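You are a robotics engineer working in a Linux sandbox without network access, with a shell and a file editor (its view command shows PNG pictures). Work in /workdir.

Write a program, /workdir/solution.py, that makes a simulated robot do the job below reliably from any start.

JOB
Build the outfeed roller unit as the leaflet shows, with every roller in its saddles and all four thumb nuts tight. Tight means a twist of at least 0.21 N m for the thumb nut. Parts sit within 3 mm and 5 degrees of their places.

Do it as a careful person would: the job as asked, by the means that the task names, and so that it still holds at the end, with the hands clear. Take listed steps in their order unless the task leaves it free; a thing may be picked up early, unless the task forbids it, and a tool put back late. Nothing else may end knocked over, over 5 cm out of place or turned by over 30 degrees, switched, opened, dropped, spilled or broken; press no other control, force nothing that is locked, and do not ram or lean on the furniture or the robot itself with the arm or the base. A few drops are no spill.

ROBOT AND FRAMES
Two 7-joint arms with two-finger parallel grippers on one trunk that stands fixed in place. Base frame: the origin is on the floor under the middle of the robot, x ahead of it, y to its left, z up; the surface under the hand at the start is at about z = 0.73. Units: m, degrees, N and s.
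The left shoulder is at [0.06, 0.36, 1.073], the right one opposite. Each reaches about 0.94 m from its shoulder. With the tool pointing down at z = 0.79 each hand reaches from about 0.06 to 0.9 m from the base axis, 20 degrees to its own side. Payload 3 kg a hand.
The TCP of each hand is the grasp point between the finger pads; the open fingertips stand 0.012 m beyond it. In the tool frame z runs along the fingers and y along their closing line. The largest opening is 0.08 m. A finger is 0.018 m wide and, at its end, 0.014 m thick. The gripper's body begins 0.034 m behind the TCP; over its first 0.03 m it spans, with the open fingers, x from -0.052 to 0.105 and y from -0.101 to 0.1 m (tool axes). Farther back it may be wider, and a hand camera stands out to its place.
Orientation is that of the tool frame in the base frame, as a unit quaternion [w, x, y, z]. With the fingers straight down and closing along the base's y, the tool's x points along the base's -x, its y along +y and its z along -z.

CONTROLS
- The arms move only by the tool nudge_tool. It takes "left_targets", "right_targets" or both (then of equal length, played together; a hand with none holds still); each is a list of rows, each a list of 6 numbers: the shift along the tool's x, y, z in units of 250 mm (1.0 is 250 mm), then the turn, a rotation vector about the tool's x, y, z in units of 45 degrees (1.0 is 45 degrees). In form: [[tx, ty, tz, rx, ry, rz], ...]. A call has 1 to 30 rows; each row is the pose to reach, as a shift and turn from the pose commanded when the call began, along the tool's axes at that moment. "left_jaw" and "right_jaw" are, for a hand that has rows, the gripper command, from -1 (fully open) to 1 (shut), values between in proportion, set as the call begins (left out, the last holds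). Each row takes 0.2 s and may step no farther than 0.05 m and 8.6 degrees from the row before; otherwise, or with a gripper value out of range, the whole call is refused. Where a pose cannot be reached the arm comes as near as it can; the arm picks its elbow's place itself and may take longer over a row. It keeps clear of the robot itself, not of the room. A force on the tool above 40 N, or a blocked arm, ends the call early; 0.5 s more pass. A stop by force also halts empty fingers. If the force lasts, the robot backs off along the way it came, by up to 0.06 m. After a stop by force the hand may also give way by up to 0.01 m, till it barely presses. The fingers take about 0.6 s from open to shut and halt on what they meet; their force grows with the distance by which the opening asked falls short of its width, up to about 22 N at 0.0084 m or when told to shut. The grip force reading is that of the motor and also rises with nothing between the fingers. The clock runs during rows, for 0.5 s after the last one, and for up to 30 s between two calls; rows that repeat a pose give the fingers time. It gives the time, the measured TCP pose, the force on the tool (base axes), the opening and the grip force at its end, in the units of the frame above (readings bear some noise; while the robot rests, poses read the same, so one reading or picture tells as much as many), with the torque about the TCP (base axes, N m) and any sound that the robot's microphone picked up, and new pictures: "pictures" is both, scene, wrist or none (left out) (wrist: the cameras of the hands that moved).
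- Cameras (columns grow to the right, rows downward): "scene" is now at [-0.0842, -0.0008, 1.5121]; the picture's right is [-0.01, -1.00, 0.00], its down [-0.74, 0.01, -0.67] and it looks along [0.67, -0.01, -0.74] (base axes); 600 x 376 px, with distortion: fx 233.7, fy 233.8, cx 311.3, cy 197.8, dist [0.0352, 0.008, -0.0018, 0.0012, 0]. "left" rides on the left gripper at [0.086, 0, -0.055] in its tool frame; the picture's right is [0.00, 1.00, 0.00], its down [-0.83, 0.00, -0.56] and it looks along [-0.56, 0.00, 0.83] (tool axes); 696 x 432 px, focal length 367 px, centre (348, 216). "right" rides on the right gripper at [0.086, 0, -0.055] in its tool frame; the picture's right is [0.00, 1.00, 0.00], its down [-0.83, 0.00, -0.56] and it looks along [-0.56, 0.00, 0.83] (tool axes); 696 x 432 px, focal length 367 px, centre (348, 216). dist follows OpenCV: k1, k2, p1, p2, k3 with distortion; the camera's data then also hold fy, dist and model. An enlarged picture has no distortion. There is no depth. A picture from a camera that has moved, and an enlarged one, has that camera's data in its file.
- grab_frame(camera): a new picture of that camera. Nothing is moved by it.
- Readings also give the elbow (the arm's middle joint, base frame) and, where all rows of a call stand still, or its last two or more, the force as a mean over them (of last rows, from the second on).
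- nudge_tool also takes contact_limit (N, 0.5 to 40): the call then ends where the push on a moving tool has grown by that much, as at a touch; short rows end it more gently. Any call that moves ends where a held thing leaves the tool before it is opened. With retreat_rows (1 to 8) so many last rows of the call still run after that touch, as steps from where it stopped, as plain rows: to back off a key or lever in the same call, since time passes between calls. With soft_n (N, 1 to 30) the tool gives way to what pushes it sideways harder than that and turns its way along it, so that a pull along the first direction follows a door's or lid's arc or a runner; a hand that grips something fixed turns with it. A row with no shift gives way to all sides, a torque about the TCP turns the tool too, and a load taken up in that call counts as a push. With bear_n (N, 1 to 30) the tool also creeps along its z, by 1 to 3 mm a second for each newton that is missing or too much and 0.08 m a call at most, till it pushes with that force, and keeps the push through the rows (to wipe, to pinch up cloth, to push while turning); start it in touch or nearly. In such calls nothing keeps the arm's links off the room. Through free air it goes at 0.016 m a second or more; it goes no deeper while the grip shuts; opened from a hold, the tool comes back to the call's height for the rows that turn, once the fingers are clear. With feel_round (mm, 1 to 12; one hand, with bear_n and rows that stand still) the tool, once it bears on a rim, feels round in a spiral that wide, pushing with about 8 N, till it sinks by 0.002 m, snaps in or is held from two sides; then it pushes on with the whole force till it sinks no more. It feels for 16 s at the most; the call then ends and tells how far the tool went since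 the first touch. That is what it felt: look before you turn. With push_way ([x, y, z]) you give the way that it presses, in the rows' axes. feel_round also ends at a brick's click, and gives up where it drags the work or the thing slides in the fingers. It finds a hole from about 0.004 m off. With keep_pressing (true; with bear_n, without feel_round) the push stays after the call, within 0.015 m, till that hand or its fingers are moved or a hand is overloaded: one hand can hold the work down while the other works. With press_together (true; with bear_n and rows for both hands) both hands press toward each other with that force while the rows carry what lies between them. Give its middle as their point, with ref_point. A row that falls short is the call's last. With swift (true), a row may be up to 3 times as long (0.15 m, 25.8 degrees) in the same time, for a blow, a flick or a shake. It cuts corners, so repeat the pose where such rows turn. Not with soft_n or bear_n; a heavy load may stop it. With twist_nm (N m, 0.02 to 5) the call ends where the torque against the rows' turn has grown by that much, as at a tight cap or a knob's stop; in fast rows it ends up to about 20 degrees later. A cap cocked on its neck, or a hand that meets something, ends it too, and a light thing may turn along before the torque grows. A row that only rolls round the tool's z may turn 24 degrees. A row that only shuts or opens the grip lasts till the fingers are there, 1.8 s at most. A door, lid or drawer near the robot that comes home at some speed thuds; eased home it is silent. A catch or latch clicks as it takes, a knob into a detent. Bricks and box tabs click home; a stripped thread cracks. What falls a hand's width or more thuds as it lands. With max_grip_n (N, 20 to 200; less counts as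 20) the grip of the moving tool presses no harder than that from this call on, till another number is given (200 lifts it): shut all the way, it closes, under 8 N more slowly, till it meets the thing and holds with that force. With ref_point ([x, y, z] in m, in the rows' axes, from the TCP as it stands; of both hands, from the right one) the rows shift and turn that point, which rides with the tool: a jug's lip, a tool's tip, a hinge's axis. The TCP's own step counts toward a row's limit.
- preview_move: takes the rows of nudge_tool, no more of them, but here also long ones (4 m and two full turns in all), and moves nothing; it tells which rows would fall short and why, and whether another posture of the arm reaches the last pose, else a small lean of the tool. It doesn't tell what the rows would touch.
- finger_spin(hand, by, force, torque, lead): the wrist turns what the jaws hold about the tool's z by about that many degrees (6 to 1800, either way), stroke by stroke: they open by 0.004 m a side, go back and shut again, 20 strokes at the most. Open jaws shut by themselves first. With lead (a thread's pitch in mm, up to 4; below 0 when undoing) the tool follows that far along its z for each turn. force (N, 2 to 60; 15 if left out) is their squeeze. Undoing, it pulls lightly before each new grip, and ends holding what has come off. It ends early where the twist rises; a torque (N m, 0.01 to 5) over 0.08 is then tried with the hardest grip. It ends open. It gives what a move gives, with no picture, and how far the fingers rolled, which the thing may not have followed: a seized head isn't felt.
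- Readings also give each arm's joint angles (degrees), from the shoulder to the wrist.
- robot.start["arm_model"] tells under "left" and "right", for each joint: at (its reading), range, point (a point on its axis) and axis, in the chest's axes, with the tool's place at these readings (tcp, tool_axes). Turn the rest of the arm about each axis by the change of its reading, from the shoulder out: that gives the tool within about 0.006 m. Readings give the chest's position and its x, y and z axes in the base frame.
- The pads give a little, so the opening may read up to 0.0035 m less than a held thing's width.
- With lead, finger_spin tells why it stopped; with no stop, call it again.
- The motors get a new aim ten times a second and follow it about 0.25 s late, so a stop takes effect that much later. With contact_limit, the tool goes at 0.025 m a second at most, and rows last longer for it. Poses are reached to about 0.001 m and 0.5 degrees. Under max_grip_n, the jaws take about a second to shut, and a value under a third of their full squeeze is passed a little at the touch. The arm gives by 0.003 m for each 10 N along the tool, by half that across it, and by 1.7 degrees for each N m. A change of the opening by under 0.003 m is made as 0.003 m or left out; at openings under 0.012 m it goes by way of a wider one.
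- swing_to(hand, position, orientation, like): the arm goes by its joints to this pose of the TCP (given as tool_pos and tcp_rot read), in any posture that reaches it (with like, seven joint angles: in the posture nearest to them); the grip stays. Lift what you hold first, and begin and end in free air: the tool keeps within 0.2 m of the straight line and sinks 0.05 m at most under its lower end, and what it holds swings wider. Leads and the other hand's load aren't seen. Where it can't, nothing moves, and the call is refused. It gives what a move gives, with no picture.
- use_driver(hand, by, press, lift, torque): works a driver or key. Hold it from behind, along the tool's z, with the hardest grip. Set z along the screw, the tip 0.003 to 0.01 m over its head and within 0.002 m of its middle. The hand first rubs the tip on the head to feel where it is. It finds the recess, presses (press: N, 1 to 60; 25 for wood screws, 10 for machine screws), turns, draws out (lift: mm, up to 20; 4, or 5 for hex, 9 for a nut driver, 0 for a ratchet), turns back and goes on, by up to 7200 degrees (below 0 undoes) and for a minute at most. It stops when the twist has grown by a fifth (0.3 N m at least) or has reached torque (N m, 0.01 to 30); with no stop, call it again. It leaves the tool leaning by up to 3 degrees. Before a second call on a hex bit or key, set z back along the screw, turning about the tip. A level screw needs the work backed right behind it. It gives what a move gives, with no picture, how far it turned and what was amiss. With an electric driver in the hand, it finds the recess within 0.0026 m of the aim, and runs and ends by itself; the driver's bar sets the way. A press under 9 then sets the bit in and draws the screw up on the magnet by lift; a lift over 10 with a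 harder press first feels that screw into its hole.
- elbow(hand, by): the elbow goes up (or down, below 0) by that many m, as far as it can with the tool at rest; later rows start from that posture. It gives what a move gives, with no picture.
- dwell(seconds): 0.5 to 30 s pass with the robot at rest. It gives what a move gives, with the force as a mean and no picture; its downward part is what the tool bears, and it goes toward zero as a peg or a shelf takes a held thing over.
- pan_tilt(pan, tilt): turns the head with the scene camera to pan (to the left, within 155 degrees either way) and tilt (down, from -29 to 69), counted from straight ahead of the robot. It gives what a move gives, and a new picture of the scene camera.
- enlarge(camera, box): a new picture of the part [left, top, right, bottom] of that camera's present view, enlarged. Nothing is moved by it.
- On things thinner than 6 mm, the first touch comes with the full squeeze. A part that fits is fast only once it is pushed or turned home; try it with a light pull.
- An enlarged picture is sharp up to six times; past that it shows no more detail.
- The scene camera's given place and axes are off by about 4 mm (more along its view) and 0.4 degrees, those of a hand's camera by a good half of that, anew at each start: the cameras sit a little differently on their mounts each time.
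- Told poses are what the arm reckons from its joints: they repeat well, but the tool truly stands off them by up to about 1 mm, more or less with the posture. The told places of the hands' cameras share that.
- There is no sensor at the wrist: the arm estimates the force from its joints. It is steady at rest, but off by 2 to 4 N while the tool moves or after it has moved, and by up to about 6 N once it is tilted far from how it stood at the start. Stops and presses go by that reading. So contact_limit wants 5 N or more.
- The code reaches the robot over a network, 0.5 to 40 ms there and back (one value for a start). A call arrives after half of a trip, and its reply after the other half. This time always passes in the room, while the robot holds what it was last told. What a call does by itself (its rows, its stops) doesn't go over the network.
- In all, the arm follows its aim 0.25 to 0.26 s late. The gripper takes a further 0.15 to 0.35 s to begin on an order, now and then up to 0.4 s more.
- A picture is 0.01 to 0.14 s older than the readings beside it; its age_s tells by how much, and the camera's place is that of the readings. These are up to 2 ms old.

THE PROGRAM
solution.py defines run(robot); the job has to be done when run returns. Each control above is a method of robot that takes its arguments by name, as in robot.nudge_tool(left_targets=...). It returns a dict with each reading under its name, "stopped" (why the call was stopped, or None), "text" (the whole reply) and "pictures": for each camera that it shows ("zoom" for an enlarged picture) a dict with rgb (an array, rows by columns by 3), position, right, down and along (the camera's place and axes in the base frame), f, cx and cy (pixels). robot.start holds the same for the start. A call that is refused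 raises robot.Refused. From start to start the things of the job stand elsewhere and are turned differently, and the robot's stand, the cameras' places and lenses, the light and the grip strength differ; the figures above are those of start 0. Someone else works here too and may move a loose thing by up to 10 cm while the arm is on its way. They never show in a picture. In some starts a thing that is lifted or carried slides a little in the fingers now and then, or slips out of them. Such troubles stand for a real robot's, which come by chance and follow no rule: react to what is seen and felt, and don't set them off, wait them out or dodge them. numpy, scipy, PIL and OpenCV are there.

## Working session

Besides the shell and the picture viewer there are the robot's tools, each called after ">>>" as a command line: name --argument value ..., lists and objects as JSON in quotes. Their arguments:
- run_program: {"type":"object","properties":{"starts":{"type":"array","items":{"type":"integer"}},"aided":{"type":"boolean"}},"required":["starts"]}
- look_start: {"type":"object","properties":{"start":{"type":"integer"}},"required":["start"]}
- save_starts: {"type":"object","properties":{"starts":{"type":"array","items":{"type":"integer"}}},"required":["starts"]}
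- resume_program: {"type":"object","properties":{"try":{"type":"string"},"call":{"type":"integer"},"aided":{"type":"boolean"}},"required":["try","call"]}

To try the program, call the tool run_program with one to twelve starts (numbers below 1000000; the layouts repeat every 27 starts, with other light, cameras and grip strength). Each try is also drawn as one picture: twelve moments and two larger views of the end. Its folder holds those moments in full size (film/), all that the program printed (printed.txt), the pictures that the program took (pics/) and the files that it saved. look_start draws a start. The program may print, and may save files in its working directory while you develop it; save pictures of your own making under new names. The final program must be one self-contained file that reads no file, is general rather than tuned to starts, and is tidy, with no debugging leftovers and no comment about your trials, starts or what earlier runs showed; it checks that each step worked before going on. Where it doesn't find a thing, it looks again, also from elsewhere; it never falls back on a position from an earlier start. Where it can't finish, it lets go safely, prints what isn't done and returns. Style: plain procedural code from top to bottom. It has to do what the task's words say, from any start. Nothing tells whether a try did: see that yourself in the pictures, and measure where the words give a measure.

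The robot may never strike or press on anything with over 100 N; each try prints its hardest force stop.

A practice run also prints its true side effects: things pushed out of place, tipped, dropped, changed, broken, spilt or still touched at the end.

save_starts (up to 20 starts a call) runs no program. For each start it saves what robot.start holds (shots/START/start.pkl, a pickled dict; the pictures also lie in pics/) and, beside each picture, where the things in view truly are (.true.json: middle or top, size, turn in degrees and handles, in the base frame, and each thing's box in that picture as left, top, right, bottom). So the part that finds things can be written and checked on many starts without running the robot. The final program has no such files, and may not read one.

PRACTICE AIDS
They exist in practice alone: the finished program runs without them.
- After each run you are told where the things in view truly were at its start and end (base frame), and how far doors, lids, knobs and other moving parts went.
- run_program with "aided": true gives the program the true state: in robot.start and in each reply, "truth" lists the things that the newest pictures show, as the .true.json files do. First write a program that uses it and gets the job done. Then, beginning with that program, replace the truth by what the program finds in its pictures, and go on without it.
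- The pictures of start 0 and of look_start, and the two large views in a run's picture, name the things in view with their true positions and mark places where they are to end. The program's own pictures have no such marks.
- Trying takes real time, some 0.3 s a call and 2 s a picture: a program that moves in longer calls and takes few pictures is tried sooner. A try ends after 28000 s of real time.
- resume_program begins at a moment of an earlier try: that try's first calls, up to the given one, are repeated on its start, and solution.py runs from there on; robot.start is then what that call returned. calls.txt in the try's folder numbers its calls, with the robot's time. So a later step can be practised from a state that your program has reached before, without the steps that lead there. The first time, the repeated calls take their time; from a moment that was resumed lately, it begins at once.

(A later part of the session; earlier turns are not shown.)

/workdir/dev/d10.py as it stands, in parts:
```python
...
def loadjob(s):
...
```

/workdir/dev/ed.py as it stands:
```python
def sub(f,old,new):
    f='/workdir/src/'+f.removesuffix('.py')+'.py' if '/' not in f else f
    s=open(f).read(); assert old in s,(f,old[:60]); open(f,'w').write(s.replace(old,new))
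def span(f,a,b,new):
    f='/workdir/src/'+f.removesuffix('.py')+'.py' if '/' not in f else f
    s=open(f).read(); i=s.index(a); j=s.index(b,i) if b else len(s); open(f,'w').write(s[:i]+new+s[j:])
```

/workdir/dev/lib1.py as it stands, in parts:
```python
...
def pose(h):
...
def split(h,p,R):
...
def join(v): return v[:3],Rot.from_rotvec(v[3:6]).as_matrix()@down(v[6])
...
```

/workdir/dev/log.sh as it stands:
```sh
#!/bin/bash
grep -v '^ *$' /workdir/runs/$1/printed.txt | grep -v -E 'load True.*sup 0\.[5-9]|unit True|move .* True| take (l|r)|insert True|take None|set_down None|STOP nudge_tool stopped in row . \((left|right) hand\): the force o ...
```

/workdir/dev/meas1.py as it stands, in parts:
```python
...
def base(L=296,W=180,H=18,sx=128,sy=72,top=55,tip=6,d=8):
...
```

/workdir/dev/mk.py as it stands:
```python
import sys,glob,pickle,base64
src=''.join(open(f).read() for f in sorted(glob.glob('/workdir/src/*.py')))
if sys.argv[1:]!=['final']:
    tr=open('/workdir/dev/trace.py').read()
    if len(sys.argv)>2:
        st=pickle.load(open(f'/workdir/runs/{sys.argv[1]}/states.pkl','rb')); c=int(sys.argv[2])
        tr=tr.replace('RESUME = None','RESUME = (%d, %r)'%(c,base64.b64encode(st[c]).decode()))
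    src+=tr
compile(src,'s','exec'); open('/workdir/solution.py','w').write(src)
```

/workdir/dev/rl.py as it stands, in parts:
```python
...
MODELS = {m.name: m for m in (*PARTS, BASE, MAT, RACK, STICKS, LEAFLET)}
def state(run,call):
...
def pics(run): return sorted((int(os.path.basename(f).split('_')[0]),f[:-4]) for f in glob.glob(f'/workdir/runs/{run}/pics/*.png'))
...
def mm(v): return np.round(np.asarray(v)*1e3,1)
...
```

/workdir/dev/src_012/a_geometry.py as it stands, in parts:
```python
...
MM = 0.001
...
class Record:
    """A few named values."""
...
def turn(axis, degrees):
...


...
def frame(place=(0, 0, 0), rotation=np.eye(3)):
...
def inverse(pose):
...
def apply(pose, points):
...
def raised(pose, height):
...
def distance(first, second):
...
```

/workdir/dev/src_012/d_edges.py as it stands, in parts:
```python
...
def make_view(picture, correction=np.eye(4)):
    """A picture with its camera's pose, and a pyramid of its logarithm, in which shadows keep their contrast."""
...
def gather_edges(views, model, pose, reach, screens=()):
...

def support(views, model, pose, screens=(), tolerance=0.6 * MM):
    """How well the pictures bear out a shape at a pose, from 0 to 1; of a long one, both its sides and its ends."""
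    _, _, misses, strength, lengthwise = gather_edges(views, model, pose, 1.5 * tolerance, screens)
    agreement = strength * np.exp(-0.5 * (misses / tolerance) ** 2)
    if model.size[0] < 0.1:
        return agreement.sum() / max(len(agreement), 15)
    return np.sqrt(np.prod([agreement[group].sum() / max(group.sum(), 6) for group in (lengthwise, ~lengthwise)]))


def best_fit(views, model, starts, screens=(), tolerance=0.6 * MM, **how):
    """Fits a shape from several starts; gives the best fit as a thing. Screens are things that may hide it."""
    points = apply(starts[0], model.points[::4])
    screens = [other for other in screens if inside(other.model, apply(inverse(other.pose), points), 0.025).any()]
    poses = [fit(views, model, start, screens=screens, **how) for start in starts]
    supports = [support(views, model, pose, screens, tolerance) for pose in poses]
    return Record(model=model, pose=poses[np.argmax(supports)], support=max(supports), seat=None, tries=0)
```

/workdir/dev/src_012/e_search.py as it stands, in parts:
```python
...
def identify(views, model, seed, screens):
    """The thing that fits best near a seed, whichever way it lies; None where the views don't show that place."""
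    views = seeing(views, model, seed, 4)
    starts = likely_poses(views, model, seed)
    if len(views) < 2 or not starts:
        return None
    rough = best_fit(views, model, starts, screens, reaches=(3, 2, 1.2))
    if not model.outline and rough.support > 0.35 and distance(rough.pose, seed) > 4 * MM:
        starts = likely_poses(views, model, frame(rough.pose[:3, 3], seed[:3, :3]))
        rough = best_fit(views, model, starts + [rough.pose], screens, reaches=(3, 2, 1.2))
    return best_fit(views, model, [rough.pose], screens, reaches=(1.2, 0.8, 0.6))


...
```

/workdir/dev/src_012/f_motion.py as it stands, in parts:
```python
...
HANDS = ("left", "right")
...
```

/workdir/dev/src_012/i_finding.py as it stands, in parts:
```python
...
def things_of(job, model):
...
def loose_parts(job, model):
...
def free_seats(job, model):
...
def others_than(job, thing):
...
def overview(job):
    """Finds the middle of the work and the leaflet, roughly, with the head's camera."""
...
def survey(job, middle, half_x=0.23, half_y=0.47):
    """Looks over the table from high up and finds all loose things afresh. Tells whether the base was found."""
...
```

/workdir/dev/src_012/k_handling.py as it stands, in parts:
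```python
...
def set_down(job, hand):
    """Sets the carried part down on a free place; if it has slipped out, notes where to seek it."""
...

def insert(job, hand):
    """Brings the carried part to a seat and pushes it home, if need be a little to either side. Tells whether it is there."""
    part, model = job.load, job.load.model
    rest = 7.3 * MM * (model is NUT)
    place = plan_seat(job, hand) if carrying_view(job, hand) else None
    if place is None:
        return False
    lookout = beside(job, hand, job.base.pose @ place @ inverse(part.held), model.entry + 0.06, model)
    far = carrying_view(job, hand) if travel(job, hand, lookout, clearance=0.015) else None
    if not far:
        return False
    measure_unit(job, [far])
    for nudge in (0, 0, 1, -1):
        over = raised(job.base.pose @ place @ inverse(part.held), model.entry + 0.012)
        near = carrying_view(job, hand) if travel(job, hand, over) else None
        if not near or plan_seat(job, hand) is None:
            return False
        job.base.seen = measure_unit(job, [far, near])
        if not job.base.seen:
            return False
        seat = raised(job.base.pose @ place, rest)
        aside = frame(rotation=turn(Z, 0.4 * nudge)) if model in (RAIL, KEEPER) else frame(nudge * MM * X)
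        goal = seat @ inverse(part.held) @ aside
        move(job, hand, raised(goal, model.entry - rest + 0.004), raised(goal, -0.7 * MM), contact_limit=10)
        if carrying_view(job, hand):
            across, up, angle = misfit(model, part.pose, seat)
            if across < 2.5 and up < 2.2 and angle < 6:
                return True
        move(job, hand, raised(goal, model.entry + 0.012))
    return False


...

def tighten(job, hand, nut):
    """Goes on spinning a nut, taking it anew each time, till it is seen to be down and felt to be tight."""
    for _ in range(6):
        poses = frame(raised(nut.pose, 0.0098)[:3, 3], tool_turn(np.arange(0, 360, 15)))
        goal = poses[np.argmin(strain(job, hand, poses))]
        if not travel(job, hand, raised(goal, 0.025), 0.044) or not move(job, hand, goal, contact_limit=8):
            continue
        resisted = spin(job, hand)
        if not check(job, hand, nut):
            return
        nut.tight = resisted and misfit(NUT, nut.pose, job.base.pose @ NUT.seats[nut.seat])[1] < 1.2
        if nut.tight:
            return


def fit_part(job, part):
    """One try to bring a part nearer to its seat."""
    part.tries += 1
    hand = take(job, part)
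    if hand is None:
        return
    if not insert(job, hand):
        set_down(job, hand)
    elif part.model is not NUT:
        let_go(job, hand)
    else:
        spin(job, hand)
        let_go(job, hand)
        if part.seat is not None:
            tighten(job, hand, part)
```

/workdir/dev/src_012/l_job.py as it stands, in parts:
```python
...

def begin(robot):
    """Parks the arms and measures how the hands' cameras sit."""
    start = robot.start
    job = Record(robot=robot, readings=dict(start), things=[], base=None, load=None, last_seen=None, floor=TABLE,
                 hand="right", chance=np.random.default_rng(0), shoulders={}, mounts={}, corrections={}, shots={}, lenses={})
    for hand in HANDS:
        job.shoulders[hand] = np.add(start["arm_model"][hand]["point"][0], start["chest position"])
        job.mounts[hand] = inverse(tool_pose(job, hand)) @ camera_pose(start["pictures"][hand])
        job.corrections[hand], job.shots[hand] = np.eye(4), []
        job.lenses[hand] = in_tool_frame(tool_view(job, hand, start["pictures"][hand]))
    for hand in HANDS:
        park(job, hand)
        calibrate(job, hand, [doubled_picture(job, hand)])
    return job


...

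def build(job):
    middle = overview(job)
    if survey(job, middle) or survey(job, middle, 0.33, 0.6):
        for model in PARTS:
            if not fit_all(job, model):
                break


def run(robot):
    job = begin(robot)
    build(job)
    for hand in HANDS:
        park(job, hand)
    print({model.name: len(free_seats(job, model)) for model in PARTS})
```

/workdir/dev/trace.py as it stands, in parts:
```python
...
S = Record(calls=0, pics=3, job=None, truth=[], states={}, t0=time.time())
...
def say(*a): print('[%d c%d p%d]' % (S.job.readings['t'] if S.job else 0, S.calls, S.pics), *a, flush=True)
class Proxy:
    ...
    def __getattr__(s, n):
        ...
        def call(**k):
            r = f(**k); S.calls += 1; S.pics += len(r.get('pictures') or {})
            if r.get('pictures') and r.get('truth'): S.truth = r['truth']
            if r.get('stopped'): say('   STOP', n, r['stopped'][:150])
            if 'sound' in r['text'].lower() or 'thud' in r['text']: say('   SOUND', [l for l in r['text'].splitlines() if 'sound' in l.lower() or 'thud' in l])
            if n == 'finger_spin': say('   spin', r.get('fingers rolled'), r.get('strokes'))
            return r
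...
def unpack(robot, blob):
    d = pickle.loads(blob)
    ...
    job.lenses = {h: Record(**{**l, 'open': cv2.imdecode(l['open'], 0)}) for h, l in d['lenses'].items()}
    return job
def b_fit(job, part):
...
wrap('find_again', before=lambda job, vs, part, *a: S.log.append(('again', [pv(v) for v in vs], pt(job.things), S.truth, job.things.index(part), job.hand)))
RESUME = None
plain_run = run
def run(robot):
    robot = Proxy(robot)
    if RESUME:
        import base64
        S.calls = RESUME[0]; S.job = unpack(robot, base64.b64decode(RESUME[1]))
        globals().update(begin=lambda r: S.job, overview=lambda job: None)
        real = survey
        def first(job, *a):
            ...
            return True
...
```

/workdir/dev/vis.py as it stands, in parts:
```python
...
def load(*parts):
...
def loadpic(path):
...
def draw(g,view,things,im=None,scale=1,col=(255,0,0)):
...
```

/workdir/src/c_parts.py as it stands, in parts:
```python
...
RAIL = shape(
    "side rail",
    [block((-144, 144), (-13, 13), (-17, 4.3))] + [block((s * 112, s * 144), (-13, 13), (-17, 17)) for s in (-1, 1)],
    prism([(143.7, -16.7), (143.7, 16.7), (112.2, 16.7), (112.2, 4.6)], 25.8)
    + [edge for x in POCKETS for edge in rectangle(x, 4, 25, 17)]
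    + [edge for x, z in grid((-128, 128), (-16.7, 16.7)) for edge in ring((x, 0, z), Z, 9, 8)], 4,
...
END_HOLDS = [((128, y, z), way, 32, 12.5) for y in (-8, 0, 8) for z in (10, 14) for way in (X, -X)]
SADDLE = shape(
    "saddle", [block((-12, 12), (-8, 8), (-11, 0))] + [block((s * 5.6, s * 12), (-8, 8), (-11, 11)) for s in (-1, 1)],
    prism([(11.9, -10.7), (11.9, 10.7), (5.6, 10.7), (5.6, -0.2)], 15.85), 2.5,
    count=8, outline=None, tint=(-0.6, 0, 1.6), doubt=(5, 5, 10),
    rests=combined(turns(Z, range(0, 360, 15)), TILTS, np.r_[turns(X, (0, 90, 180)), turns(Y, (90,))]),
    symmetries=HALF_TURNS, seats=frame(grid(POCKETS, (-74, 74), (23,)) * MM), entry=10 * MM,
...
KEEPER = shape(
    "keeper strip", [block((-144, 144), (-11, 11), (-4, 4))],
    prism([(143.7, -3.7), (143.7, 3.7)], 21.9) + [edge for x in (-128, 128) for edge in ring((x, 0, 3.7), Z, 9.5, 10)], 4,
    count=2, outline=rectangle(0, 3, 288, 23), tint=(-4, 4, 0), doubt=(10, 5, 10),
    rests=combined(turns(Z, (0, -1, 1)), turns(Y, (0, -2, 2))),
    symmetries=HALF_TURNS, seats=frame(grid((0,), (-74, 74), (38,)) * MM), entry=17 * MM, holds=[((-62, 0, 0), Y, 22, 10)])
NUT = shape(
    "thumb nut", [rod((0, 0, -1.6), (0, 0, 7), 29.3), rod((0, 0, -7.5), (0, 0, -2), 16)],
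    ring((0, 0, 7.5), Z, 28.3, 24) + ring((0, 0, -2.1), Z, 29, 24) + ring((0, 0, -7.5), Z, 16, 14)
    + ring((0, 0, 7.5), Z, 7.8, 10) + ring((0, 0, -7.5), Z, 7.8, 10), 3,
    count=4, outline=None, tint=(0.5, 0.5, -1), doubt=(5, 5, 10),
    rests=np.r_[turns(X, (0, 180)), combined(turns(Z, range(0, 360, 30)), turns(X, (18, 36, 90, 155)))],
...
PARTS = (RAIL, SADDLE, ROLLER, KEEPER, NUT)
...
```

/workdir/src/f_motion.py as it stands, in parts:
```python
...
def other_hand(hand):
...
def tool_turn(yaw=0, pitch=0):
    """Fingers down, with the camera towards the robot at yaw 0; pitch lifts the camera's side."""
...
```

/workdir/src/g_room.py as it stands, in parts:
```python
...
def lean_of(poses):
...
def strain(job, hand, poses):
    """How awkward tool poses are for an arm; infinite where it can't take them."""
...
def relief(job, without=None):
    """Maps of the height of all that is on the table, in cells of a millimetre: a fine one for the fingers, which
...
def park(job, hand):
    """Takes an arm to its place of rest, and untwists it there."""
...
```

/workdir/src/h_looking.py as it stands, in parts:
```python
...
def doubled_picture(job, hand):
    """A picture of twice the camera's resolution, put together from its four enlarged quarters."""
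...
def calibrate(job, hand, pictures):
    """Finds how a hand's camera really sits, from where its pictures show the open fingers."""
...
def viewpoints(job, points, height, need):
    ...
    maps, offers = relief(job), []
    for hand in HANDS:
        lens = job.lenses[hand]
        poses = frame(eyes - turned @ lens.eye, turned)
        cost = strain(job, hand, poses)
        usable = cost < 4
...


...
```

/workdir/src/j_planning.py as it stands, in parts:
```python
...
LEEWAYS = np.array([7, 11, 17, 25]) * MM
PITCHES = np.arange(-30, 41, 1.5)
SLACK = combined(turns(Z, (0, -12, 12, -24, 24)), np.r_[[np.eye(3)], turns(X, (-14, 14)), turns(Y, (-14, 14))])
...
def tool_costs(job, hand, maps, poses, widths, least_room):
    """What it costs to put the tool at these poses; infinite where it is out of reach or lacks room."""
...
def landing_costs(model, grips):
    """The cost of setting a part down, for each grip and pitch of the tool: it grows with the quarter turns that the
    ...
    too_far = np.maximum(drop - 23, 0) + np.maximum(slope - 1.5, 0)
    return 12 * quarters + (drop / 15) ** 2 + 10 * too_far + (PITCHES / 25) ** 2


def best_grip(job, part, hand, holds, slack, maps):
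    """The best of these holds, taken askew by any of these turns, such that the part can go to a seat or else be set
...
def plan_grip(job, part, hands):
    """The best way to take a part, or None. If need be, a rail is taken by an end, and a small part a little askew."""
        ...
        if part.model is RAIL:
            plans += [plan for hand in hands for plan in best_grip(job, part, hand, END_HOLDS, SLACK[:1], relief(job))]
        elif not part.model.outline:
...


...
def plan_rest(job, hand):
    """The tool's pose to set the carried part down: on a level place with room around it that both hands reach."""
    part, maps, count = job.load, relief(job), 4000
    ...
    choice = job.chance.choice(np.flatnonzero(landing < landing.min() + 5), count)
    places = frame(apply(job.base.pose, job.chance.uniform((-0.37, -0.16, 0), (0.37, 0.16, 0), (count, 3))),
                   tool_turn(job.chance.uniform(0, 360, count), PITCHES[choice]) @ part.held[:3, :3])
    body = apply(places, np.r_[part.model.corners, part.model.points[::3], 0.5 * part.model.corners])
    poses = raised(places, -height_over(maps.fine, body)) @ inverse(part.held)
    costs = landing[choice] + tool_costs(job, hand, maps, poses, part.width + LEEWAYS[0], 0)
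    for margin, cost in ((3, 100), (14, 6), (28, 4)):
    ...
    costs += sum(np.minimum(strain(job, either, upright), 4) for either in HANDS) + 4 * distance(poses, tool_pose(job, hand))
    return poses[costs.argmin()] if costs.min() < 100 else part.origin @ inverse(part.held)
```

```bash
cd /workdir; cat > dev/t1.py <<'E'
from ed import *
sub('j_planning','''            plans += [plan for hand in hands for plan in best_grip(job, part, hand, END_HOLDS, SLACK[:1], relief(job))]''',
'''            maps.fine = np.maximum(maps.fine, relief(job).fine - 2.5 * MM)
            plans += [plan for hand in hands for plan in best_grip(job, part, hand, END_HOLDS, SLACK[:1], maps)]''')
sub('d_edges','support=max(supports), seat=None, tries=0)','support=max(supports), seat=None, tries=0, tight=False)')
sub('k_handling','''def insert(job, hand):
    """Brings the carried part to a seat and pushes it home, if need be a little to either side. Tells whether it is there."""''',
'''def seat_as_seen(job, view, place):
    """Where the carried part is to go. A saddle goes by its rail, which has play on the studs."""
    seat = job.base.pose @ place
    if job.load.model is not SADDLE:
        return seat
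    rail = min(things_of(job, RAIL), key=lambda rail: distance(rail.pose, seat))
    seen = best_fit([view], RAIL, [rail.pose], others_than(job, rail), reaches=(1.5, 1, 0.7), trust=(0.6, 0.6, 0.2, 0.1, 0.1, 0.2))
    return seen.pose @ inverse(rail.pose) @ seat


def insert(job, hand):
    """Brings the carried part to a seat and pushes it home, if need be a little to one side. Tells whether it is there."""''')
sub('k_handling','''    for nudge in (0, 0, 1, -1):''','''    for nudge in ((0, 0), (0, 0), (1, 0), (-1, 0), (0, 1), (0, -1)):''')
sub('k_handling','''        seat = raised(job.base.pose @ place, rest)
        aside = frame(rotation=turn(Z, 0.4 * nudge)) if model in (RAIL, KEEPER) else frame(nudge * MM * X)
        goal = seat @ inverse(part.held) @ aside
''','''        seat = raised(seat_as_seen(job, near, place), rest)
        turned = frame(rotation=turn(Z, 0.4 * nudge[1] * (model in (RAIL, KEEPER))))
        goal = seat @ turned @ inverse(part.held) @ frame(np.r_[nudge, 0] * MM * (1, model not in (RAIL, KEEPER), 0))
''')
span('l_job','def build(',None,'''def build(job):
    """Goes through the leaflet's steps, as far as they succeed."""
    middle = overview(job)
    if not survey(job, middle) and not survey(job, middle, 0.33, 0.6):
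        return
    for model in PARTS:
        if not fit_all(job, model):
            return
    for nut in things_of(job, NUT):
        if not nut.tight:
            tighten(job, nut)


def clear_hands(job):
    """Sets down what is still held, and takes both arms away from the work."""
    for hand in (job.hand, other_hand(job.hand)):
        try:
            if job.load is not None:
                set_down(job, hand)
            park(job, hand)
        except (job.robot.Refused, Stuck) as trouble:
            print(f"The {hand} hand may not be clear: {trouble}")
            job.load = None


def report(job):
    missing = [f"{len(free_seats(job, model))} x {model.name} not in place" for model in PARTS if free_seats(job, model)]
    missing += ["a thumb nut not tight" for nut in things_of(job, NUT) if nut.seat is not None and not nut.tight]
    print("Not done: " + ", ".join(missing) if missing else "The roller unit is built and its thumb nuts are tight.")


def run(robot):
    job = new_job(robot)
    try:
        for hand in HANDS:
            park(job, hand)
            calibrate(job, hand, [doubled_picture(job, hand)])
        build(job)
    except (robot.Refused, Stuck) as trouble:
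        print("Stopped:", trouble)
    clear_hands(job)
    report(job)
''')
span('l_job','def begin(','    start = robot','''def new_job(robot):
    """All that the program knows, as it stands at the start."""
''')
sub('l_job','''    for hand in HANDS:
        park(job, hand)
        calibrate(job, hand, [doubled_picture(job, hand)])
    return job''','''    return job''')
sub('k_handling','def tighten(job, hand, nut):','def tighten(job, nut):')
sub('k_handling','''        goal = poses[np.argmin(strain(job, hand, poses))]
        if not travel''','''        hand = job.hand = min(HANDS, key=lambda hand: strain(job, hand, poses).min() + (hand != job.hand))
        goal = poses[np.argmin(strain(job, hand, poses))]
        if not travel''')
sub('k_handling','tighten(job, hand, part)','tighten(job, part)')
sub('/workdir/dev/trace.py',"globals().update(begin=lambda r: S.job, overview=lambda job: None)","globals().update(new_job=lambda r: S.job, overview=lambda job: None, calibrate=lambda *a: None)")
sub('/workdir/dev/trace.py',"RESUME = None","""RESUME = None
STOP_AT = None
plain_fit_all = fit_all
def fit_all(job, model): return model.name != STOP_AT and plain_fit_all(job, model)""")
sub('/workdir/dev/trace.py',"            if n == 'finger_spin'","            if n in ('elbow', 'swing_to'): say('   ' + n, k['hand'], np.round(r[k['hand'] + '_joint angles']).astype(int))\n            if n == 'finger_spin'")
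sub('/workdir/dev/mk.py',"    src+=tr","    import os\n    if os.environ.get('STOP'): tr=tr.replace('STOP_AT = None','STOP_AT = %r'%os.environ['STOP'])\n    src+=tr")
E
./py dev/t1.py && ./py dev/t_plan.py 3 | tr '|' '\n' | grep -E 'start|rai|NONE'; STOP=saddle python3 dev/mk.py
```

```text
start 3 26s rai:r c2 w26+25 l0/0 
 rai:r c31 w32+25 l38 REST l21 drop16 up90 [-143    0   -6] 
 rai:r c20 w21+25 l0 REST l2 drop2 up90 [-135   47   -6] 
 rai:r c20 w21+25 l0 REST l2 drop2 up90 [-153   16   -6] 
 rai:r c20 w21+25 l0 REST l2 drop2 up90 [-144   -3   -6] GIVEUP 
```

```bash
cd /workdir; cat > dev/t1.py <<'E'
from rl import *
job=loadjob(3); rails=[t for t in job.things if t.model is RAIL]; rails[0].pose=job.base.pose@RAIL.seats[0]; rails[0].seat=0; part=rails[1]
for yaw in (90,-90):
    part.pose=frame((.574,-.09,.752),turn(Z,yaw)@turn(X,90)); maps=relief(job,part); maps.fine=np.maximum(maps.fine,relief(job).fine-2.5*MM)
    for h in HANDS:
        for p in best_grip(job,part,h,END_HOLDS,SLACK[:1],maps):
            lc=landing_costs(RAIL,inverse(p.held)[None])[0]
            print(yaw,h,'%.1f'%p.cost,mm(p.pose[:3,3]),p.pose[:3,2],'landing %.1f'%lc.min(),PITCHES[lc.argmin()], 'rail z in tool',p.held[:3,2])
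E
./py dev/t1.py
```

```text
90 left 22.4 [592.  38. 760.] [ 0. -0. -1.] landing 12.0 0.0 rail z in tool [1. 0. 0.]
90 right 22.0 [592.  38. 760.] [ 0. -0. -1.] landing 12.0 0.0 rail z in tool [1. 0. 0.]
-90 left 15.3 [ 553.9 -218.   759.9] [ 0.61  0.   -0.79] landing 3.2 39.0 rail z in tool [ 0.79  0.   -0.61]
-90 right 15.9 [555.   38.  760.7] [ 0.5   0.   -0.87] landing 4.3 40.5 rail z in tool [ 0.87  0.   -0.5 ]
```

```bash
cd /workdir; cat > dev/t1.py <<'E'
from ed import *
sub('j_planning','''on a level place with room around it that both hands reach."""''','''on a level place with room around it that both hands reach, and
    if it lies on its side, then with its top towards the robot."""''')
sub('j_planning',"costs = landing[choice] + tool_costs(job, hand, maps, poses, part.width + LEEWAYS[0], 0)","costs = landing[choice] + 4 * places[:, 0, 2] + tool_costs(job, hand, maps, poses, part.width + LEEWAYS[0], 0)")
sub('j_planning',"if costs.min() < 100 else","if costs.min() < 95 else")
E
./py dev/t1.py && ./py dev/t_plan.py 3 | tr '|' '\n' | grep -E 'start|rai|NONE'; STOP=saddle python3 dev/mk.py
```

```text
start 3 29s rai:r c2 w26+25 l0/0 
 rai:r c31 w32+25 l38 REST l27 drop10 up90 [-159  -17   -6] 
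 rai:l c15 w32+25 l38 REST l35 drop18 up0 [-148   -2   -2] 
 rai:r c2 w26+25 l8/7 
```

>>> run_program --starts '[2,3]' --aided true

```text
start 2: the program ran to its end; ended at 205 s after 143 calls; force stops 0; side effects: none; picture: runs/014_start2/film.png
truly, at the start (base frame, m): side rail middle [0.581, 0.06, 0.756], turned -90.0 degrees; keeper strip middle [0.71, -0.252, 0.753], turned 0.0 degrees; side rail middle [0.855, 0.06, 0.756], turned -90.0 degrees; keeper strip middle [0.71, -0.307, 0.753], turned 0.0 degrees; nylon saddle middle [0.517, 0.103, 0.745], turned 23.0 degrees; nylon saddle middle [0.521, -0.296, 0.746], turned 135.0 degrees; nylon saddle middle [0.888, -0.229, 0.75], turned 128.0 degrees; nylon saddle middle [0.536, 0.003, 0.75], turned -112.0 degrees; nylon saddle middle [0.518, -0.111, 0.745], turned 0.0 degrees; nylon saddle middle [0.675, -0.158, 0.75], turned -172.0 degrees; nylon saddle middle [0.501, -0.047, 0.738], turned -100.0 degrees; nylon saddle middle [0.913, -0.178, 0.738], turned 72.0 degrees; steel roller middle [0.585, 0.341, 0.759], turned 0.0 degrees; steel roller middle [0.655, 0.341, 0.759], turned 0.0 degrees; steel roller middle [0.725, 0.341, 0.759], turned 0.0 degrees; steel roller middle [0.83, 0.326, 0.757], turned -169.0 degrees
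truly, at the end (base frame, m): side rail middle [0.644, 0.06, 0.774], turned -90.0 degrees; keeper strip middle [0.71, -0.252, 0.753], turned 0.0 degrees; side rail middle [0.792, 0.06, 0.774], turned 90.0 degrees; keeper strip middle [0.71, -0.307, 0.753], turned 0.0 degrees; nylon saddle middle [0.517, 0.103, 0.745], turned 23.0 degrees; nylon saddle middle [0.521, -0.296, 0.746], turned 135.0 degrees; nylon saddle middle [0.888, -0.229, 0.75], turned 128.0 degrees; nylon saddle middle [0.536, 0.003, 0.75], turned -112.0 degrees; nylon saddle middle [0.518, -0.111, 0.745], turned 0.0 degrees; nylon saddle middle [0.675, -0.158, 0.75], turned -172.0 degrees; nylon saddle middle [0.501, -0.047, 0.738], turned -100.0 degrees; nylon saddle middle [0.913, -0.178, 0.738], turned 72.0 degrees; steel roller middle [0.585, 0.341, 0.759], turned 0.0 degrees; steel roller middle [0.655, 0.341, 0.759], turned 0.0 degrees; steel roller middle [0.725, 0.341, 0.759], turned 0.0 degrees; steel roller middle [0.83, 0.326, 0.757], turned -169.0 degrees

start 3: the program ran to its end; ended at 593 s after 406 calls; force stops 0; side effects: none; picture: runs/014_start3/film.png
truly, at the start (base frame, m): side rail middle [0.581, -0.09, 0.756], turned -90.0 degrees; keeper strip middle [0.71, -0.402, 0.753], turned 0.0 degrees; side rail middle [0.923, -0.181, 0.743], turned 90.0 degrees; keeper strip middle [0.71, -0.457, 0.753], turned 0.0 degrees; nylon saddle middle [0.507, -0.236, 0.738], turned -87.0 degrees; nylon saddle middle [0.512, -0.383, 0.738], turned -136.0 degrees; nylon saddle middle [0.666, -0.29, 0.75], turned 7.0 degrees; nylon saddle middle [0.609, -0.271, 0.75], turned 7.0 degrees; nylon saddle middle [0.607, -0.509, 0.741], turned 163.0 degrees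; nylon saddle middle [0.811, -0.514, 0.738], turned -175.0 degrees; nylon saddle middle [0.505, -0.099, 0.738], turned -89.0 degrees; nylon saddle middle [0.545, -0.329, 0.75], turned -132.0 degrees; steel roller middle [0.585, 0.191, 0.759], turned 0.0 degrees; steel roller middle [0.655, 0.191, 0.759], turned 0.0 degrees; steel roller middle [0.725, 0.191, 0.759], turned 0.0 degrees; steel roller middle [0.868, 0.169, 0.757], turned -162.0 degrees
truly, at the end (base frame, m): side rail middle [0.644, -0.09, 0.774], turned -90.0 degrees; keeper strip middle [0.71, -0.402, 0.753], turned 0.0 degrees; side rail middle [0.792, -0.091, 0.774], turned 90.0 degrees; keeper strip middle [0.71, -0.457, 0.753], turned 0.0 degrees; nylon saddle middle [0.507, -0.236, 0.738], turned -87.0 degrees; nylon saddle middle [0.512, -0.383, 0.738], turned -136.0 degrees; nylon saddle middle [0.666, -0.29, 0.75], turned 7.0 degrees; nylon saddle middle [0.609, -0.271, 0.75], turned 7.0 degrees; nylon saddle middle [0.607, -0.509, 0.741], turned 163.0 degrees; nylon saddle middle [0.811, -0.514, 0.738], turned -175.0 degrees; nylon saddle middle [0.505, -0.099, 0.738], turned -89.0 degrees; nylon saddle middle [0.545, -0.329, 0.75], turned -132.0 degrees; steel roller middle [0.585, 0.191, 0.759], turned 0.0 degrees; steel roller middle [0.655, 0.191, 0.759], turned 0.0 degrees; steel roller middle [0.725, 0.191, 0.759], turned 0.0 degrees; steel roller middle [0.868, 0.169, 0.757], turned -162.0 degrees
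```

```bash
cd /workdir; dev/log.sh 014_start2 150; echo; dev/log.sh 014_start3 150
```

```text
[76 c72 p57] elbow left [ -1 30 -5 89 -12 60 -92]
[77 c76 p61] survey True [('sid', [70, 65]), ('sad',
[77 c76 p61] == side rail try 0 at [579 60 755] up [-0. -0. 1.] real 183
[116 c81 p63] found True seat None sup 0.70 moved [ 0.3 -0.8 1.4] terr [-1. -0.7 1.3]
[116 c81 p63] grip right c2.1 w26+25 lean 8 held [ 0.8 -0. 2.1]
[135 c98 p69] found True seat 1 sup 0.63 moved [-0.6 0.4 -1.1] terr [-1.4 0.3 -0.6]
[135 c98 p69] == side rail try 0 at [853 60 755] up [-0. -0. 1.] real 204
[141 c100 p69] elbow right [ -8 -43 -16 159 -13 63 -15]
[149 c104 p71] found True seat None sup 0.74 moved [ 1.1 -0.1 -0.1] terr [-0.5 0.6 -0.6]
[149 c104 p71] grip left c10.6 w32+25 lean 15 held [ 11.4 -128. 17. ]
[155 c109 p72] insert False
[164 c112 p72] elbow left [ 32 57 16 72 -10 59 -132]
[167 c113 p72] move left False err [-0.3 -0.1 3.2] [ 0.7 0.1 -0.3] goal [ 572 -149 773] lean 9
[171 c117 p72] elbow left [ 32 55 17 73 -10 61 -132]
[173 c120 p73] elbow left [ 28 63 16 53 -10 73 -140]
[174 c121 p74] found True seat None sup 0.72 moved [-1.4 0.2 -3.9] terr [-0.3 0.4 0.6]
[174 c121 p74] == side rail try 1 at [580 -21 756] up [-0. -0. 1.] real 224
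[180 c125 p76] found True seat None sup 0.77 moved [-0.5 -0.3 -0.8] terr [-0.8 0.1 -0.2]
[180 c125 p76] grip left c4.8 w26+25 lean 15 held [ 2.4 -0. 2.2]
[200 c142 p82] found True seat 0 sup 0.67 moved [ 0.3 0.3 -0.1] terr [-0.1 -0. 0.1]
Not done: 8 x saddle not in place, 4 x roller not in place, 2 x keeper strip not in place, 4 x thumb nut not in place
[205 c143 p82] END real 243

[3 c2 p3] elbow left [-15 -41 -10 159 -7 62 -19]
[29 c25 p21] elbow right [22 38 -9 74 13 81 30]
[77 c67 p53] elbow left [ 0 51 16 61 -22 50 -156]
[82 c76 p61] survey True [('sid', [67, 61]), ('sad',
[82 c76 p61] == side rail try 0 at [580 -91 754] up [-0. -0. 1.] real 108
[121 c81 p63] found True seat None sup 0.78 moved [0.5 0.5 1.3] terr [-0.3 -0.5 -0. ]
[121 c81 p63] grip right c2.1 w26+25 lean 8 held [ 0.8 -0. 2.1]
[139 c98 p69] found True seat 1 sup 0.75 moved [-0.7 0.2 -0.9] terr [-0.3 -0.6 -0.7]
[139 c98 p69] == side rail try 0 at [ 922 -182 739] up [-0. 1. 0.] real 132
[145 c100 p69] elbow right [ -2 67 3 60 -9 15 -174]
[148 c103 p71] found True seat None sup 0.69 moved [0.3 0.5 2.9] terr [-0.1 -1.1 -1. ]
[148 c103 p71] grip right c29.6 w32+25 lean 38 held [ 20. 128. 3.3]
[155 c105 p71] elbow right [ 10 77 -12 51 12 16 1]
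[160 c109 p72] insert False
[166 c111 p72] move right False err [0.9 0.7 4.2] [0.5 0.1 0. ] goal [ 582 -247 763] lean 17
[172 c117 p74] found True seat None sup 0.76 moved [-4.7 -0.8 -7.6] terr [-0.6 -0.7 -0.2]
[172 c117 p74] == side rail try 1 at [ 557 -119 751] up [-0. -1. 0.] real 150
[177 c119 p74] elbow right [-15 -41 -10 159 -8 62 -19]
[184 c123 p76] found True seat None sup 0.71 moved [0.1 0.4 1.1] terr [-0.4 -0.3 0.9]
[184 c123 p76] grip left c21.2 w21+17 lean 7 held [-0. 6.3 5.5]
[187 c125 p76] elbow left [ 36 45 8 98 0 33 -48]
[192 c129 p77] load False w21.8 sup 0.00 d [0. 0. 0.] [0. 0. 0.]
[192 c129 p77] insert False
[201 c137 p79] found True seat None sup 0.68 moved [-0.7 0. -0.5] terr [-0.7 0. 0.6]
[201 c137 p79] == side rail try 2 at [ 561 -113 752] up [ 0. -1. -0.] real 167
[206 c141 p81] found True seat None sup 0.73 moved [-0. -0. 0.4] terr [-0.7 -0. 1. ]
[206 c141 p81] grip left c20.8 w21+25 lean 8 held [0. 6.3 5.5]
[213 c146 p82] load False w21.8 sup 0.00 d [0. 0. 0.] [0. 0. 0.]
[213 c146 p82] insert False
[217 c148 p82] move left False err [ 0.1 -0.2 4. ] [ 0.2 0.2 -0. ] goal [557 -76 754] lean 8
[223 c154 p84] found True seat None sup 0.77 moved [-0.6 0.7 0.6] terr [-0.8 0.5 1.6]
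[223 c154 p84] == side rail try 3 at [563 -75 753] up [-0. -1. -0.] real 182
[227 c158 p86] found True seat None sup 0.68 moved [-0.1 -1.5 -1.2] terr [-0.9 -1. 0.4]
[227 c158 p86] grip left c20.9 w21+25 lean 8 held [0. 6.3 8. ]
[233 c163 p87] load False w21.8 sup 0.00 d [0. 0. 0.] [0. 0. 0.]
[233 c163 p87] insert False
[237 c165 p87] move left False err [ 0.2 -0.7 3.8] [-0. -0.1 0.3] goal [ 570 -111 756] lean 8
[242 c171 p89] found True seat None sup 0.73 moved [-0.6 1.5 0.4] terr [-0.5 0.7 1.1]
[258 c178 p91] elbow left [ 24 39 18 101 -24 31 -156]
[271 c185 p94] elbow left [ -7 -42 -18 159 -14 63 -14]
[275 c187 p95] added side rail [ 576 -111 751] 0.58 terr [-0.1 -0.2 -0.2]
[275 c187 p95] search None
[275 c187 p95] == side rail try 0 at [ 576 -111 751] up [0. 1. 0.] real 218
[292 c191 p97] found True seat None sup 0.70 moved [ 0.1 -0.2 0. ] terr [-0.1 -0.4 -0.2]
[292 c191 p97] grip right c20.5 w21+25 lean 1 held [-0. -6.3 8. ]
[298 c196 p98] load False w21.8 sup 0.00 d [0. 0. 0.] [0. 0. 0.]
[298 c196 p98] insert False
[307 c204 p100] found True seat None sup 0.74 moved [-1. -0.4 -0.6] terr [-0.2 -1.8 0.6]
[307 c204 p100] == side rail try 1 at [571 -97 752] up [ 0. -1. 0.] real 234
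[312 c208 p102] found True seat None sup 0.72 moved [-0.2 0.3 -0.5] terr [-0.4 -1.5 0.2]
[312 c208 p102] grip right c20.8 w21+25 lean 8 held [-0. -6.3 8. ]
[318 c213 p103] load False w21.8 sup 0.00 d [0. 0. 0.] [0. 0. 0.]
[318 c213 p103] insert False
[327 c221 p105] found True seat None sup 0.74 moved [ 0.1 -0.2 -0.9] terr [ 0.4 -0.8 0.4]
[327 c221 p105] == side rail try 2 at [565 -99 752] up [ 0. -1. 0.] real 248
[332 c225 p107] found True seat None sup 0.69 moved [-0.1 0.4 -0.8] terr [ 0.2 -0.4 -0.4]
[332 c225 p107] grip right c20.8 w21+25 lean 8 held [ 0. -6.3 8. ]
[339 c230 p108] load False w21.8 sup 0.00 d [0. 0. 0.] [0. 0. 0.]
[339 c230 p108] insert False
[348 c238 p110] found True seat None sup 0.69 moved [-0.3 -0.4 -1.5] terr [-0.4 -1.8 -0. ]
[348 c238 p110] == side rail try 3 at [578 -70 752] up [-0. 1. 0.] real 262
[353 c242 p112] found True seat None sup 0.73 moved [0.1 0.7 1.4] terr [-0.3 -1.2 1.4]
[353 c242 p112] grip right c20.6 w21+25 lean 8 held [-0. -6.3 8. ]
[358 c247 p113] load False w21.8 sup 0.00 d [0. 0. 0.] [0. 0. 0.]
[358 c247 p113] insert False
[368 c255 p115] found True seat None sup 0.75 moved [ 0.2 -0.9 -0.3] terr [-0.2 -1.8 1. ]
[395 c268 p121] added side rail [ 564 -108 751] 0.67 terr [-0.5 -0.8 -0.6]
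[395 c268 p121] search None
[395 c268 p121] == side rail try 0 at [ 564 -108 751] up [-0. 1. 0.] real 285
[401 c272 p123] found True seat None sup 0.73 moved [-0.3 0.3 1.5] terr [-0.9 -0.5 0.9]
[401 c272 p123] grip left c20.7 w21+25 lean 8 held [0. 6.3 5.5]
[408 c277 p124] load False w21.8 sup 0.00 d [0. 0. 0.] [0. 0. 0.]
[408 c277 p124] insert False
[413 c279 p124] move left False err [ 0.2 -0.2 0.4] [0.3 0.1 0.1] goal [576 -98 758] lean 6
[417 c285 p126] found True seat None sup 0.76 moved [-0.4 0.4 0.4] terr [-0.8 -0.4 1.3]
[417 c285 p126] == side rail try 1 at [582 -99 753] up [-0. -1. -0.] real 300
[422 c289 p128] found True seat None sup 0.75 moved [-0.1 0.2 0.3] terr [-0.9 -0.2 1.6]
[422 c289 p128] grip left c20.8 w21+25 lean 0 held [-0. 6.3 5.5]
[429 c294 p129] load False w21.8 sup 0.00 d [0. 0. 0.] [0. 0. 0.]
[429 c294 p129] insert False
[433 c296 p129] move left False err [-0.6 -0.3 0.9] [ 0.4 -0.1 0.1] goal [560 -76 758] lean 2
[438 c302 p131] found True seat None sup 0.75 moved [-0.6 -0.1 -0.5] terr [-0.1 -0.1 1. ]
[438 c302 p131] == side rail try 2 at [565 -77 753] up [-0. -1. -0.] real 313
[443 c306 p133] found True seat None sup 0.76 moved [-0.1 0.2 0.4] terr [-0.2 0.2 1.4]
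[443 c306 p133] grip left c20.7 w21+25 lean 0 held [-0. 6.3 3. ]
[449 c311 p134] load False w21.8 sup 0.00 d [0. 0. 0.] [0. 0. 0.]
[449 c311 p134] insert False
[458 c319 p136] found True seat None sup 0.77 moved [-0.4 -0.1 0.3] terr [-0.2 -0.2 1.7]
[458 c319 p136] == side rail try 3 at [583 -57 753] up [ 0. 1. -0.] real 327
[469 c324 p138] found True seat None sup 0.57 moved [ 0.9 -1.4 -0.3] terr -
[469 c324 p138] grip right c20.5 w21+25 lean 0 held [-0. -6.3 5.5]
[474 c326 p138] move right False err [ 0.3 -0. 18.1] [0.4 0.2 0.1] goal [578 -59 758] lean 0
[492 c339 p144] added side rail [ 556 -101 751] 0.69 terr [-0.4 -0.5 -0.3]
[492 c339 p144] search None
[492 c339 p144] == side rail try 0 at [ 556 -101 751] up [-0. 1. -0.] real 347
[501 c343 p146] found True seat None sup 0.72 moved [ 0.5 -0.6 0.4] terr [ 0.1 -1.2 0.1]
[501 c343 p146] grip right c21.0 w21+17 lean 7 held [-0. -6.3 5.5]
[507 c348 p147] load False w21.8 sup 0.00 d [0. 0. 0.] [0. 0. 0.]
[507 c348 p147] insert False
[516 c356 p149] found True seat None sup 0.71 moved [ 0.2 -0.2 -1.3] terr [-0.3 -1.5 -0.2]
[516 c356 p149] == side rail try 1 at [573 -63 751] up [ 0. -1. 0.] real 361
[530 c361 p151] found True seat None sup 0.77 moved [0.3 1.2 1. ] terr [ 0. -0.3 0.7]
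[530 c361 p151] grip left c20.5 w32+17 lean 31 held [ -8.7 128. 24.4]
[537 c366 p152] insert False
[540 c368 p152] elbow left [ 65 41 -29 133 18 -20 -154]
[543 c369 p152] move left False err [ 0.8 -0.7 4.7] [-0.1 0.1 0.2] goal [580 82 781] lean 38
[547 c373 p152] elbow left [ 68 38 -33 135 17 -18 -154]
[549 c376 p153] elbow left [ 48 27 -24 117 -55 7 -100]
[551 c377 p154] found True seat None sup 0.73 moved [-7.4 0.7 -4.7] terr [-0. 0.5 0.9]
[551 c377 p154] == side rail try 2 at [575 -45 756] up [ 0. -0. 1.] real 378
[559 c379 p154] elbow left [ -9 -42 -16 159 -12 63 -15]
[565 c383 p156] found True seat None sup 0.78 moved [ 0. -0.3 -1.3] terr [-0. 0.1 -0.4]
[565 c383 p156] grip right c3.2 w26+25 lean 8 held [ 3.2 -0. 2.1]
[578 c393 p159] move right False err [ 0.3 -0.6 51.4] [0.1 0.1 0. ] goal [791 -88 775] lean 7
[588 c405 p164] found True seat 0 sup 0.79 moved [-0.4 -0.3 -0.2] terr [-0.2 -0. -0.2]
Not done: 8 x saddle not in place, 4 x roller not in place, 2 x keeper strip not in place, 4 x thumb nut not in place
[592 c406 p164] END real 400
```

```bash
cd /workdir; cat >> dev/rl.py <<'E'
def logview(run,pv):
    f=pics(run)[pv['n']-1][1]; p=loadpic(f); v=make_view(p); vars(v).update({k:x for k,x in pv.items() if k not in('levels','open')}); v.open=cv2.imdecode(pv['open'],0); v.rgb=p['rgb']; return v
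def logthings(ts): return [Record(**{**t,'model':MODELS[t['model']]}) for t in ts]
def loadlog(run): return pickle.load(open(f'/workdir/runs/{run}/log.pkl','rb'))
def full(v,things,scale=1.3,gamma=.6):
    im=(255*(v.rgb/255.)**gamma).astype(np.uint8); im=cv2.resize(im,None,fx=scale,fy=scale,interpolation=cv2.INTER_CUBIC)
    for (m,p),col in zip(things,[(255,0,0),(0,255,0),(0,255,255)]*19): im=draw(g,v,[(m,p)],im,scale,col)
    return im
def save(ims,cols=2,name='a'):
    ims=list(ims)+[np.zeros_like(ims[0])]*(-len(ims)%cols)
    cv2.imwrite(f'/workdir/v/{name}.png',np.vstack([np.hstack(ims[i:i+cols]) for i in range(0,len(ims),cols)])[...,::-1])
E
cat > dev/again.py <<'E'
from rl import *
run=sys.argv[1]; ims=[]
for e in loadlog(run):
    if e[0]=='again' and e[1][-1]['n'] in map(int,sys.argv[2:]):
        T=logthings(e[2]); part=T[e[4]]; V=[logview(run,p) for p in e[1]]
        print(mm(part.pose[:3,3]),[(t['centre'],t['yaw'],t['tilt']) for t in e[3] if part.model.name.split()[-1] in t['name'] and np.linalg.norm(part.pose[:3,3]-t['centre'])<.15],[round(support([v],part.model,part.pose),2) for v in V])
        ims+=[full(v,[(part.model,part.pose)],1.1) for v in V]
save(ims)
E
./py dev/again.py 014_start3 138
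```

```text
[583.8 -57.2 753.7] [([0.644, -0.09, 0.774], -90.0, 0), ([0.557, -0.101, 0.752], 94.0, 90)] [np.float64(0.43), np.float64(0.23)]
```

View /workdir/v/a.png

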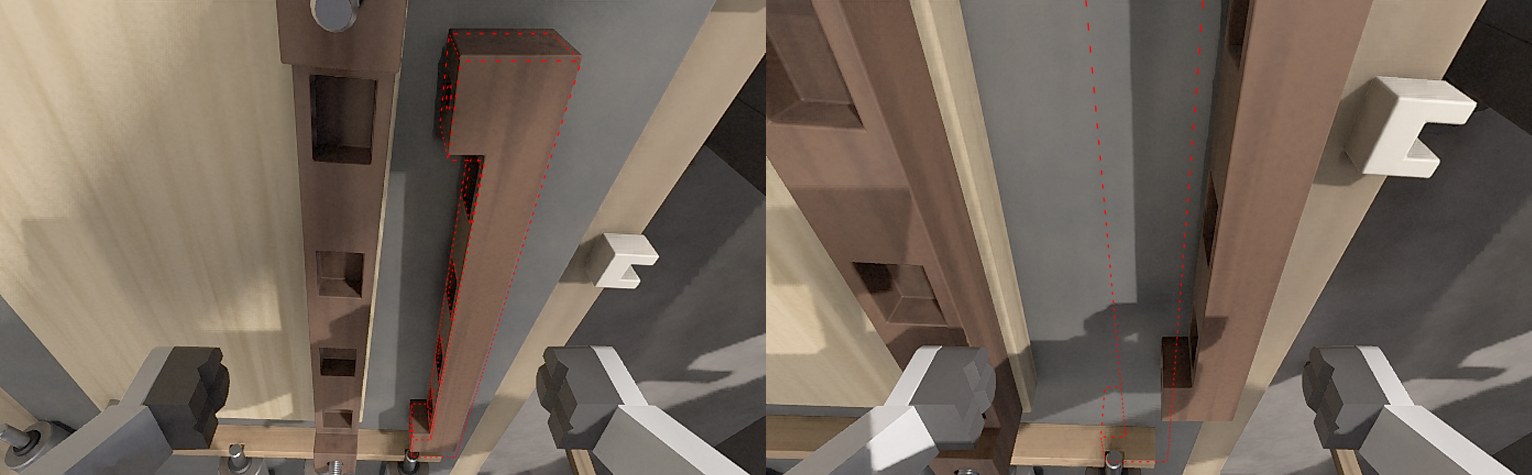

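```bash
cd /workdir; cat > dev/t1.py <<'E'
from rl import *
st=pickle.load(open('runs/014_start3/states.pkl','rb'))
for c in st:
    job=state('014_start3',c); p=loose_parts(job,RAIL)[-1]; print(c,mm(p.pose[:3,3]).astype(int),'top dir',p.pose[:3,2].round(1),end=' | ')
    if p.pose[0,2]<-.5 and c<290:
        maps=relief(job,p); maps.fine=np.maximum(maps.fine,relief(job).fine-2.5*MM); p.tries=0
        print([(h,round(q.cost,1),round(lean_of(q.pose))) for h in HANDS for q in best_grip(job,p,h,END_HOLDS,SLACK[:1],maps)],end='')
    print()
E
./py dev/t1.py
```

```text
76 [ 922 -182  739] top dir [ 1. -0.  0.] | 
98 [ 922 -182  739] top dir [ 1. -0.  0.] | 
117 [ 557 -119  751] top dir [1. 0. 0.] | 
137 [ 561 -113  752] top dir [ 1. -0. -0.] | 
154 [563 -75 753] top dir [ 1. -0. -0.] | 
187 [ 576 -111  751] top dir [1.  0.1 0. ] | 
204 [571 -97 752] top dir [ 1.  -0.1  0. ] | 
221 [565 -99 752] top dir [ 1. -0.  0.] | 
238 [578 -70 752] top dir [ 1.  -0.1  0. ] | 
268 [ 564 -108  751] top dir [ 1.  -0.1  0. ] | 
285 [582 -99 753] top dir [ 1.  -0.1 -0. ] | 
302 [565 -77 753] top dir [ 1.  -0.1 -0. ] | 
319 [583 -57 753] top dir [ 1.   0.1 -0. ] | 
339 [ 556 -101  751] top dir [ 1.   0.1 -0. ] | 
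356 [573 -63 751] top dir [1.  0.2 0. ] | 
377 [575 -45 756] top dir [-0. -0.  1.] | 
```

```bash
cd /workdir; cat > dev/t1.py <<'E'
from rl import *
R={}
for run in ('012_start0','012_start8','012_start1','014_start2','014_start3'):
    L=loadlog(run)
    for i,e in enumerate(L[:-1]):
        if e[0]=='again' and L[i+1][0]=='load' or (run=='014_start3' and e[0]=='again' and e[1][-1]['n']==138):
            T=logthings(e[2]); part=T[e[4]]; V=[logview(run,p) for p in e[1]]; O=[t for t in T if t is not part]
            f=best_fit(V,part.model,[part.pose],O,trust=(5,5,5,10,10,10))
            _,_,mis,stg,lw=gather_edges(V[-1:],part.model,f.pose,.9*MM,[o for o in O if distance(o.pose,f.pose)<.2])
            a=stg*np.exp(-.5*(mis/.0006)**2)
            R.setdefault(part.model.name,[]).append('%d/%d%s'%(100*a.mean(),100*f.support,'*' if e[1][-1]['n']==138 and run=='014_start3' else ''))
for k,v in R.items(): print(k,' '.join(v))
E
./py dev/t1.py
```

```text
side rail 80/80 84/80 71/69 69/67 74/77 75/79 66/69 74/73 73/76 80/78 73/68 73/71 77/73 71/68 74/69 74/72 70/69 77/72 72/73 76/75 78/75 21/57* 79/71 83/77 79/78
saddle 80/78 80/77 83/81 82/79 85/81 83/81 86/82 83/79 80/75 79/78 72/69 81/81 78/78 81/79 81/78 73/75 81/75 79/77 83/83 85/83 76/78 84/80 83/81 76/77 87/86 71/74 67/69 77/75 78/78
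roller 83/83 79/77 77/76 63/64 74/75 81/79 83/81 77/74
keeper strip 85/79 87/81 82/74 80/73
thumb nut 67/69 88/87 73/73 81/78 76/73 74/75 69/67 65/67
```

```bash
cd /workdir; cat > dev/t1.py <<'E'
from ed import *
sub('d_edges','''def support(views, model, pose, screens=(), tolerance=0.6 * MM):
    """How well the pictures bear out a shape at a pose, from 0 to 1; of a long one, both its sides and its ends."""''',
'''def support(views, model, pose, screens=(), tolerance=0.6 * MM, ends=True):
    """How well the pictures bear out a shape at a pose, from 0 to 1. Of a long one, the ends weigh as much as the sides."""''')
sub('d_edges','if model.size[0] < 0.1:','if model.size[0] < 0.1 or not ends:')
sub('k_handling','''        return None
    plan = plan_grip(job, part, [hand])
''','''        return None
    if support(views[-1:], part.model, part.pose, others_than(job, part), ends=False) < 0.4:
        return None
    plan = plan_grip(job, part, [hand])
''')
sub('j_planning','return 12 * quarters','return 18 * quarters')
sub('j_planning','''    places = frame(apply(job.base.pose, job.chance.uniform((-0.37, -0.16, 0), (0.37, 0.16, 0), (count, 3))),
                   tool_turn(job.chance.uniform(0, 360, count), PITCHES[choice]) @ part.held[:3, :3])''',
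'''    yaws = job.chance.normal(90 * job.chance.integers(0, 4, count), 8 if part.model.outline else 25)
    places = frame(apply(job.base.pose, job.chance.uniform((-0.37, -0.16, 0), (0.37, 0.16, 0), (count, 3))),
                   tool_turn(yaws, PITCHES[choice]) @ part.held[:3, :3])''')
E
./py dev/t1.py; python3 dev/mk.py
```

```text
(no output)
```

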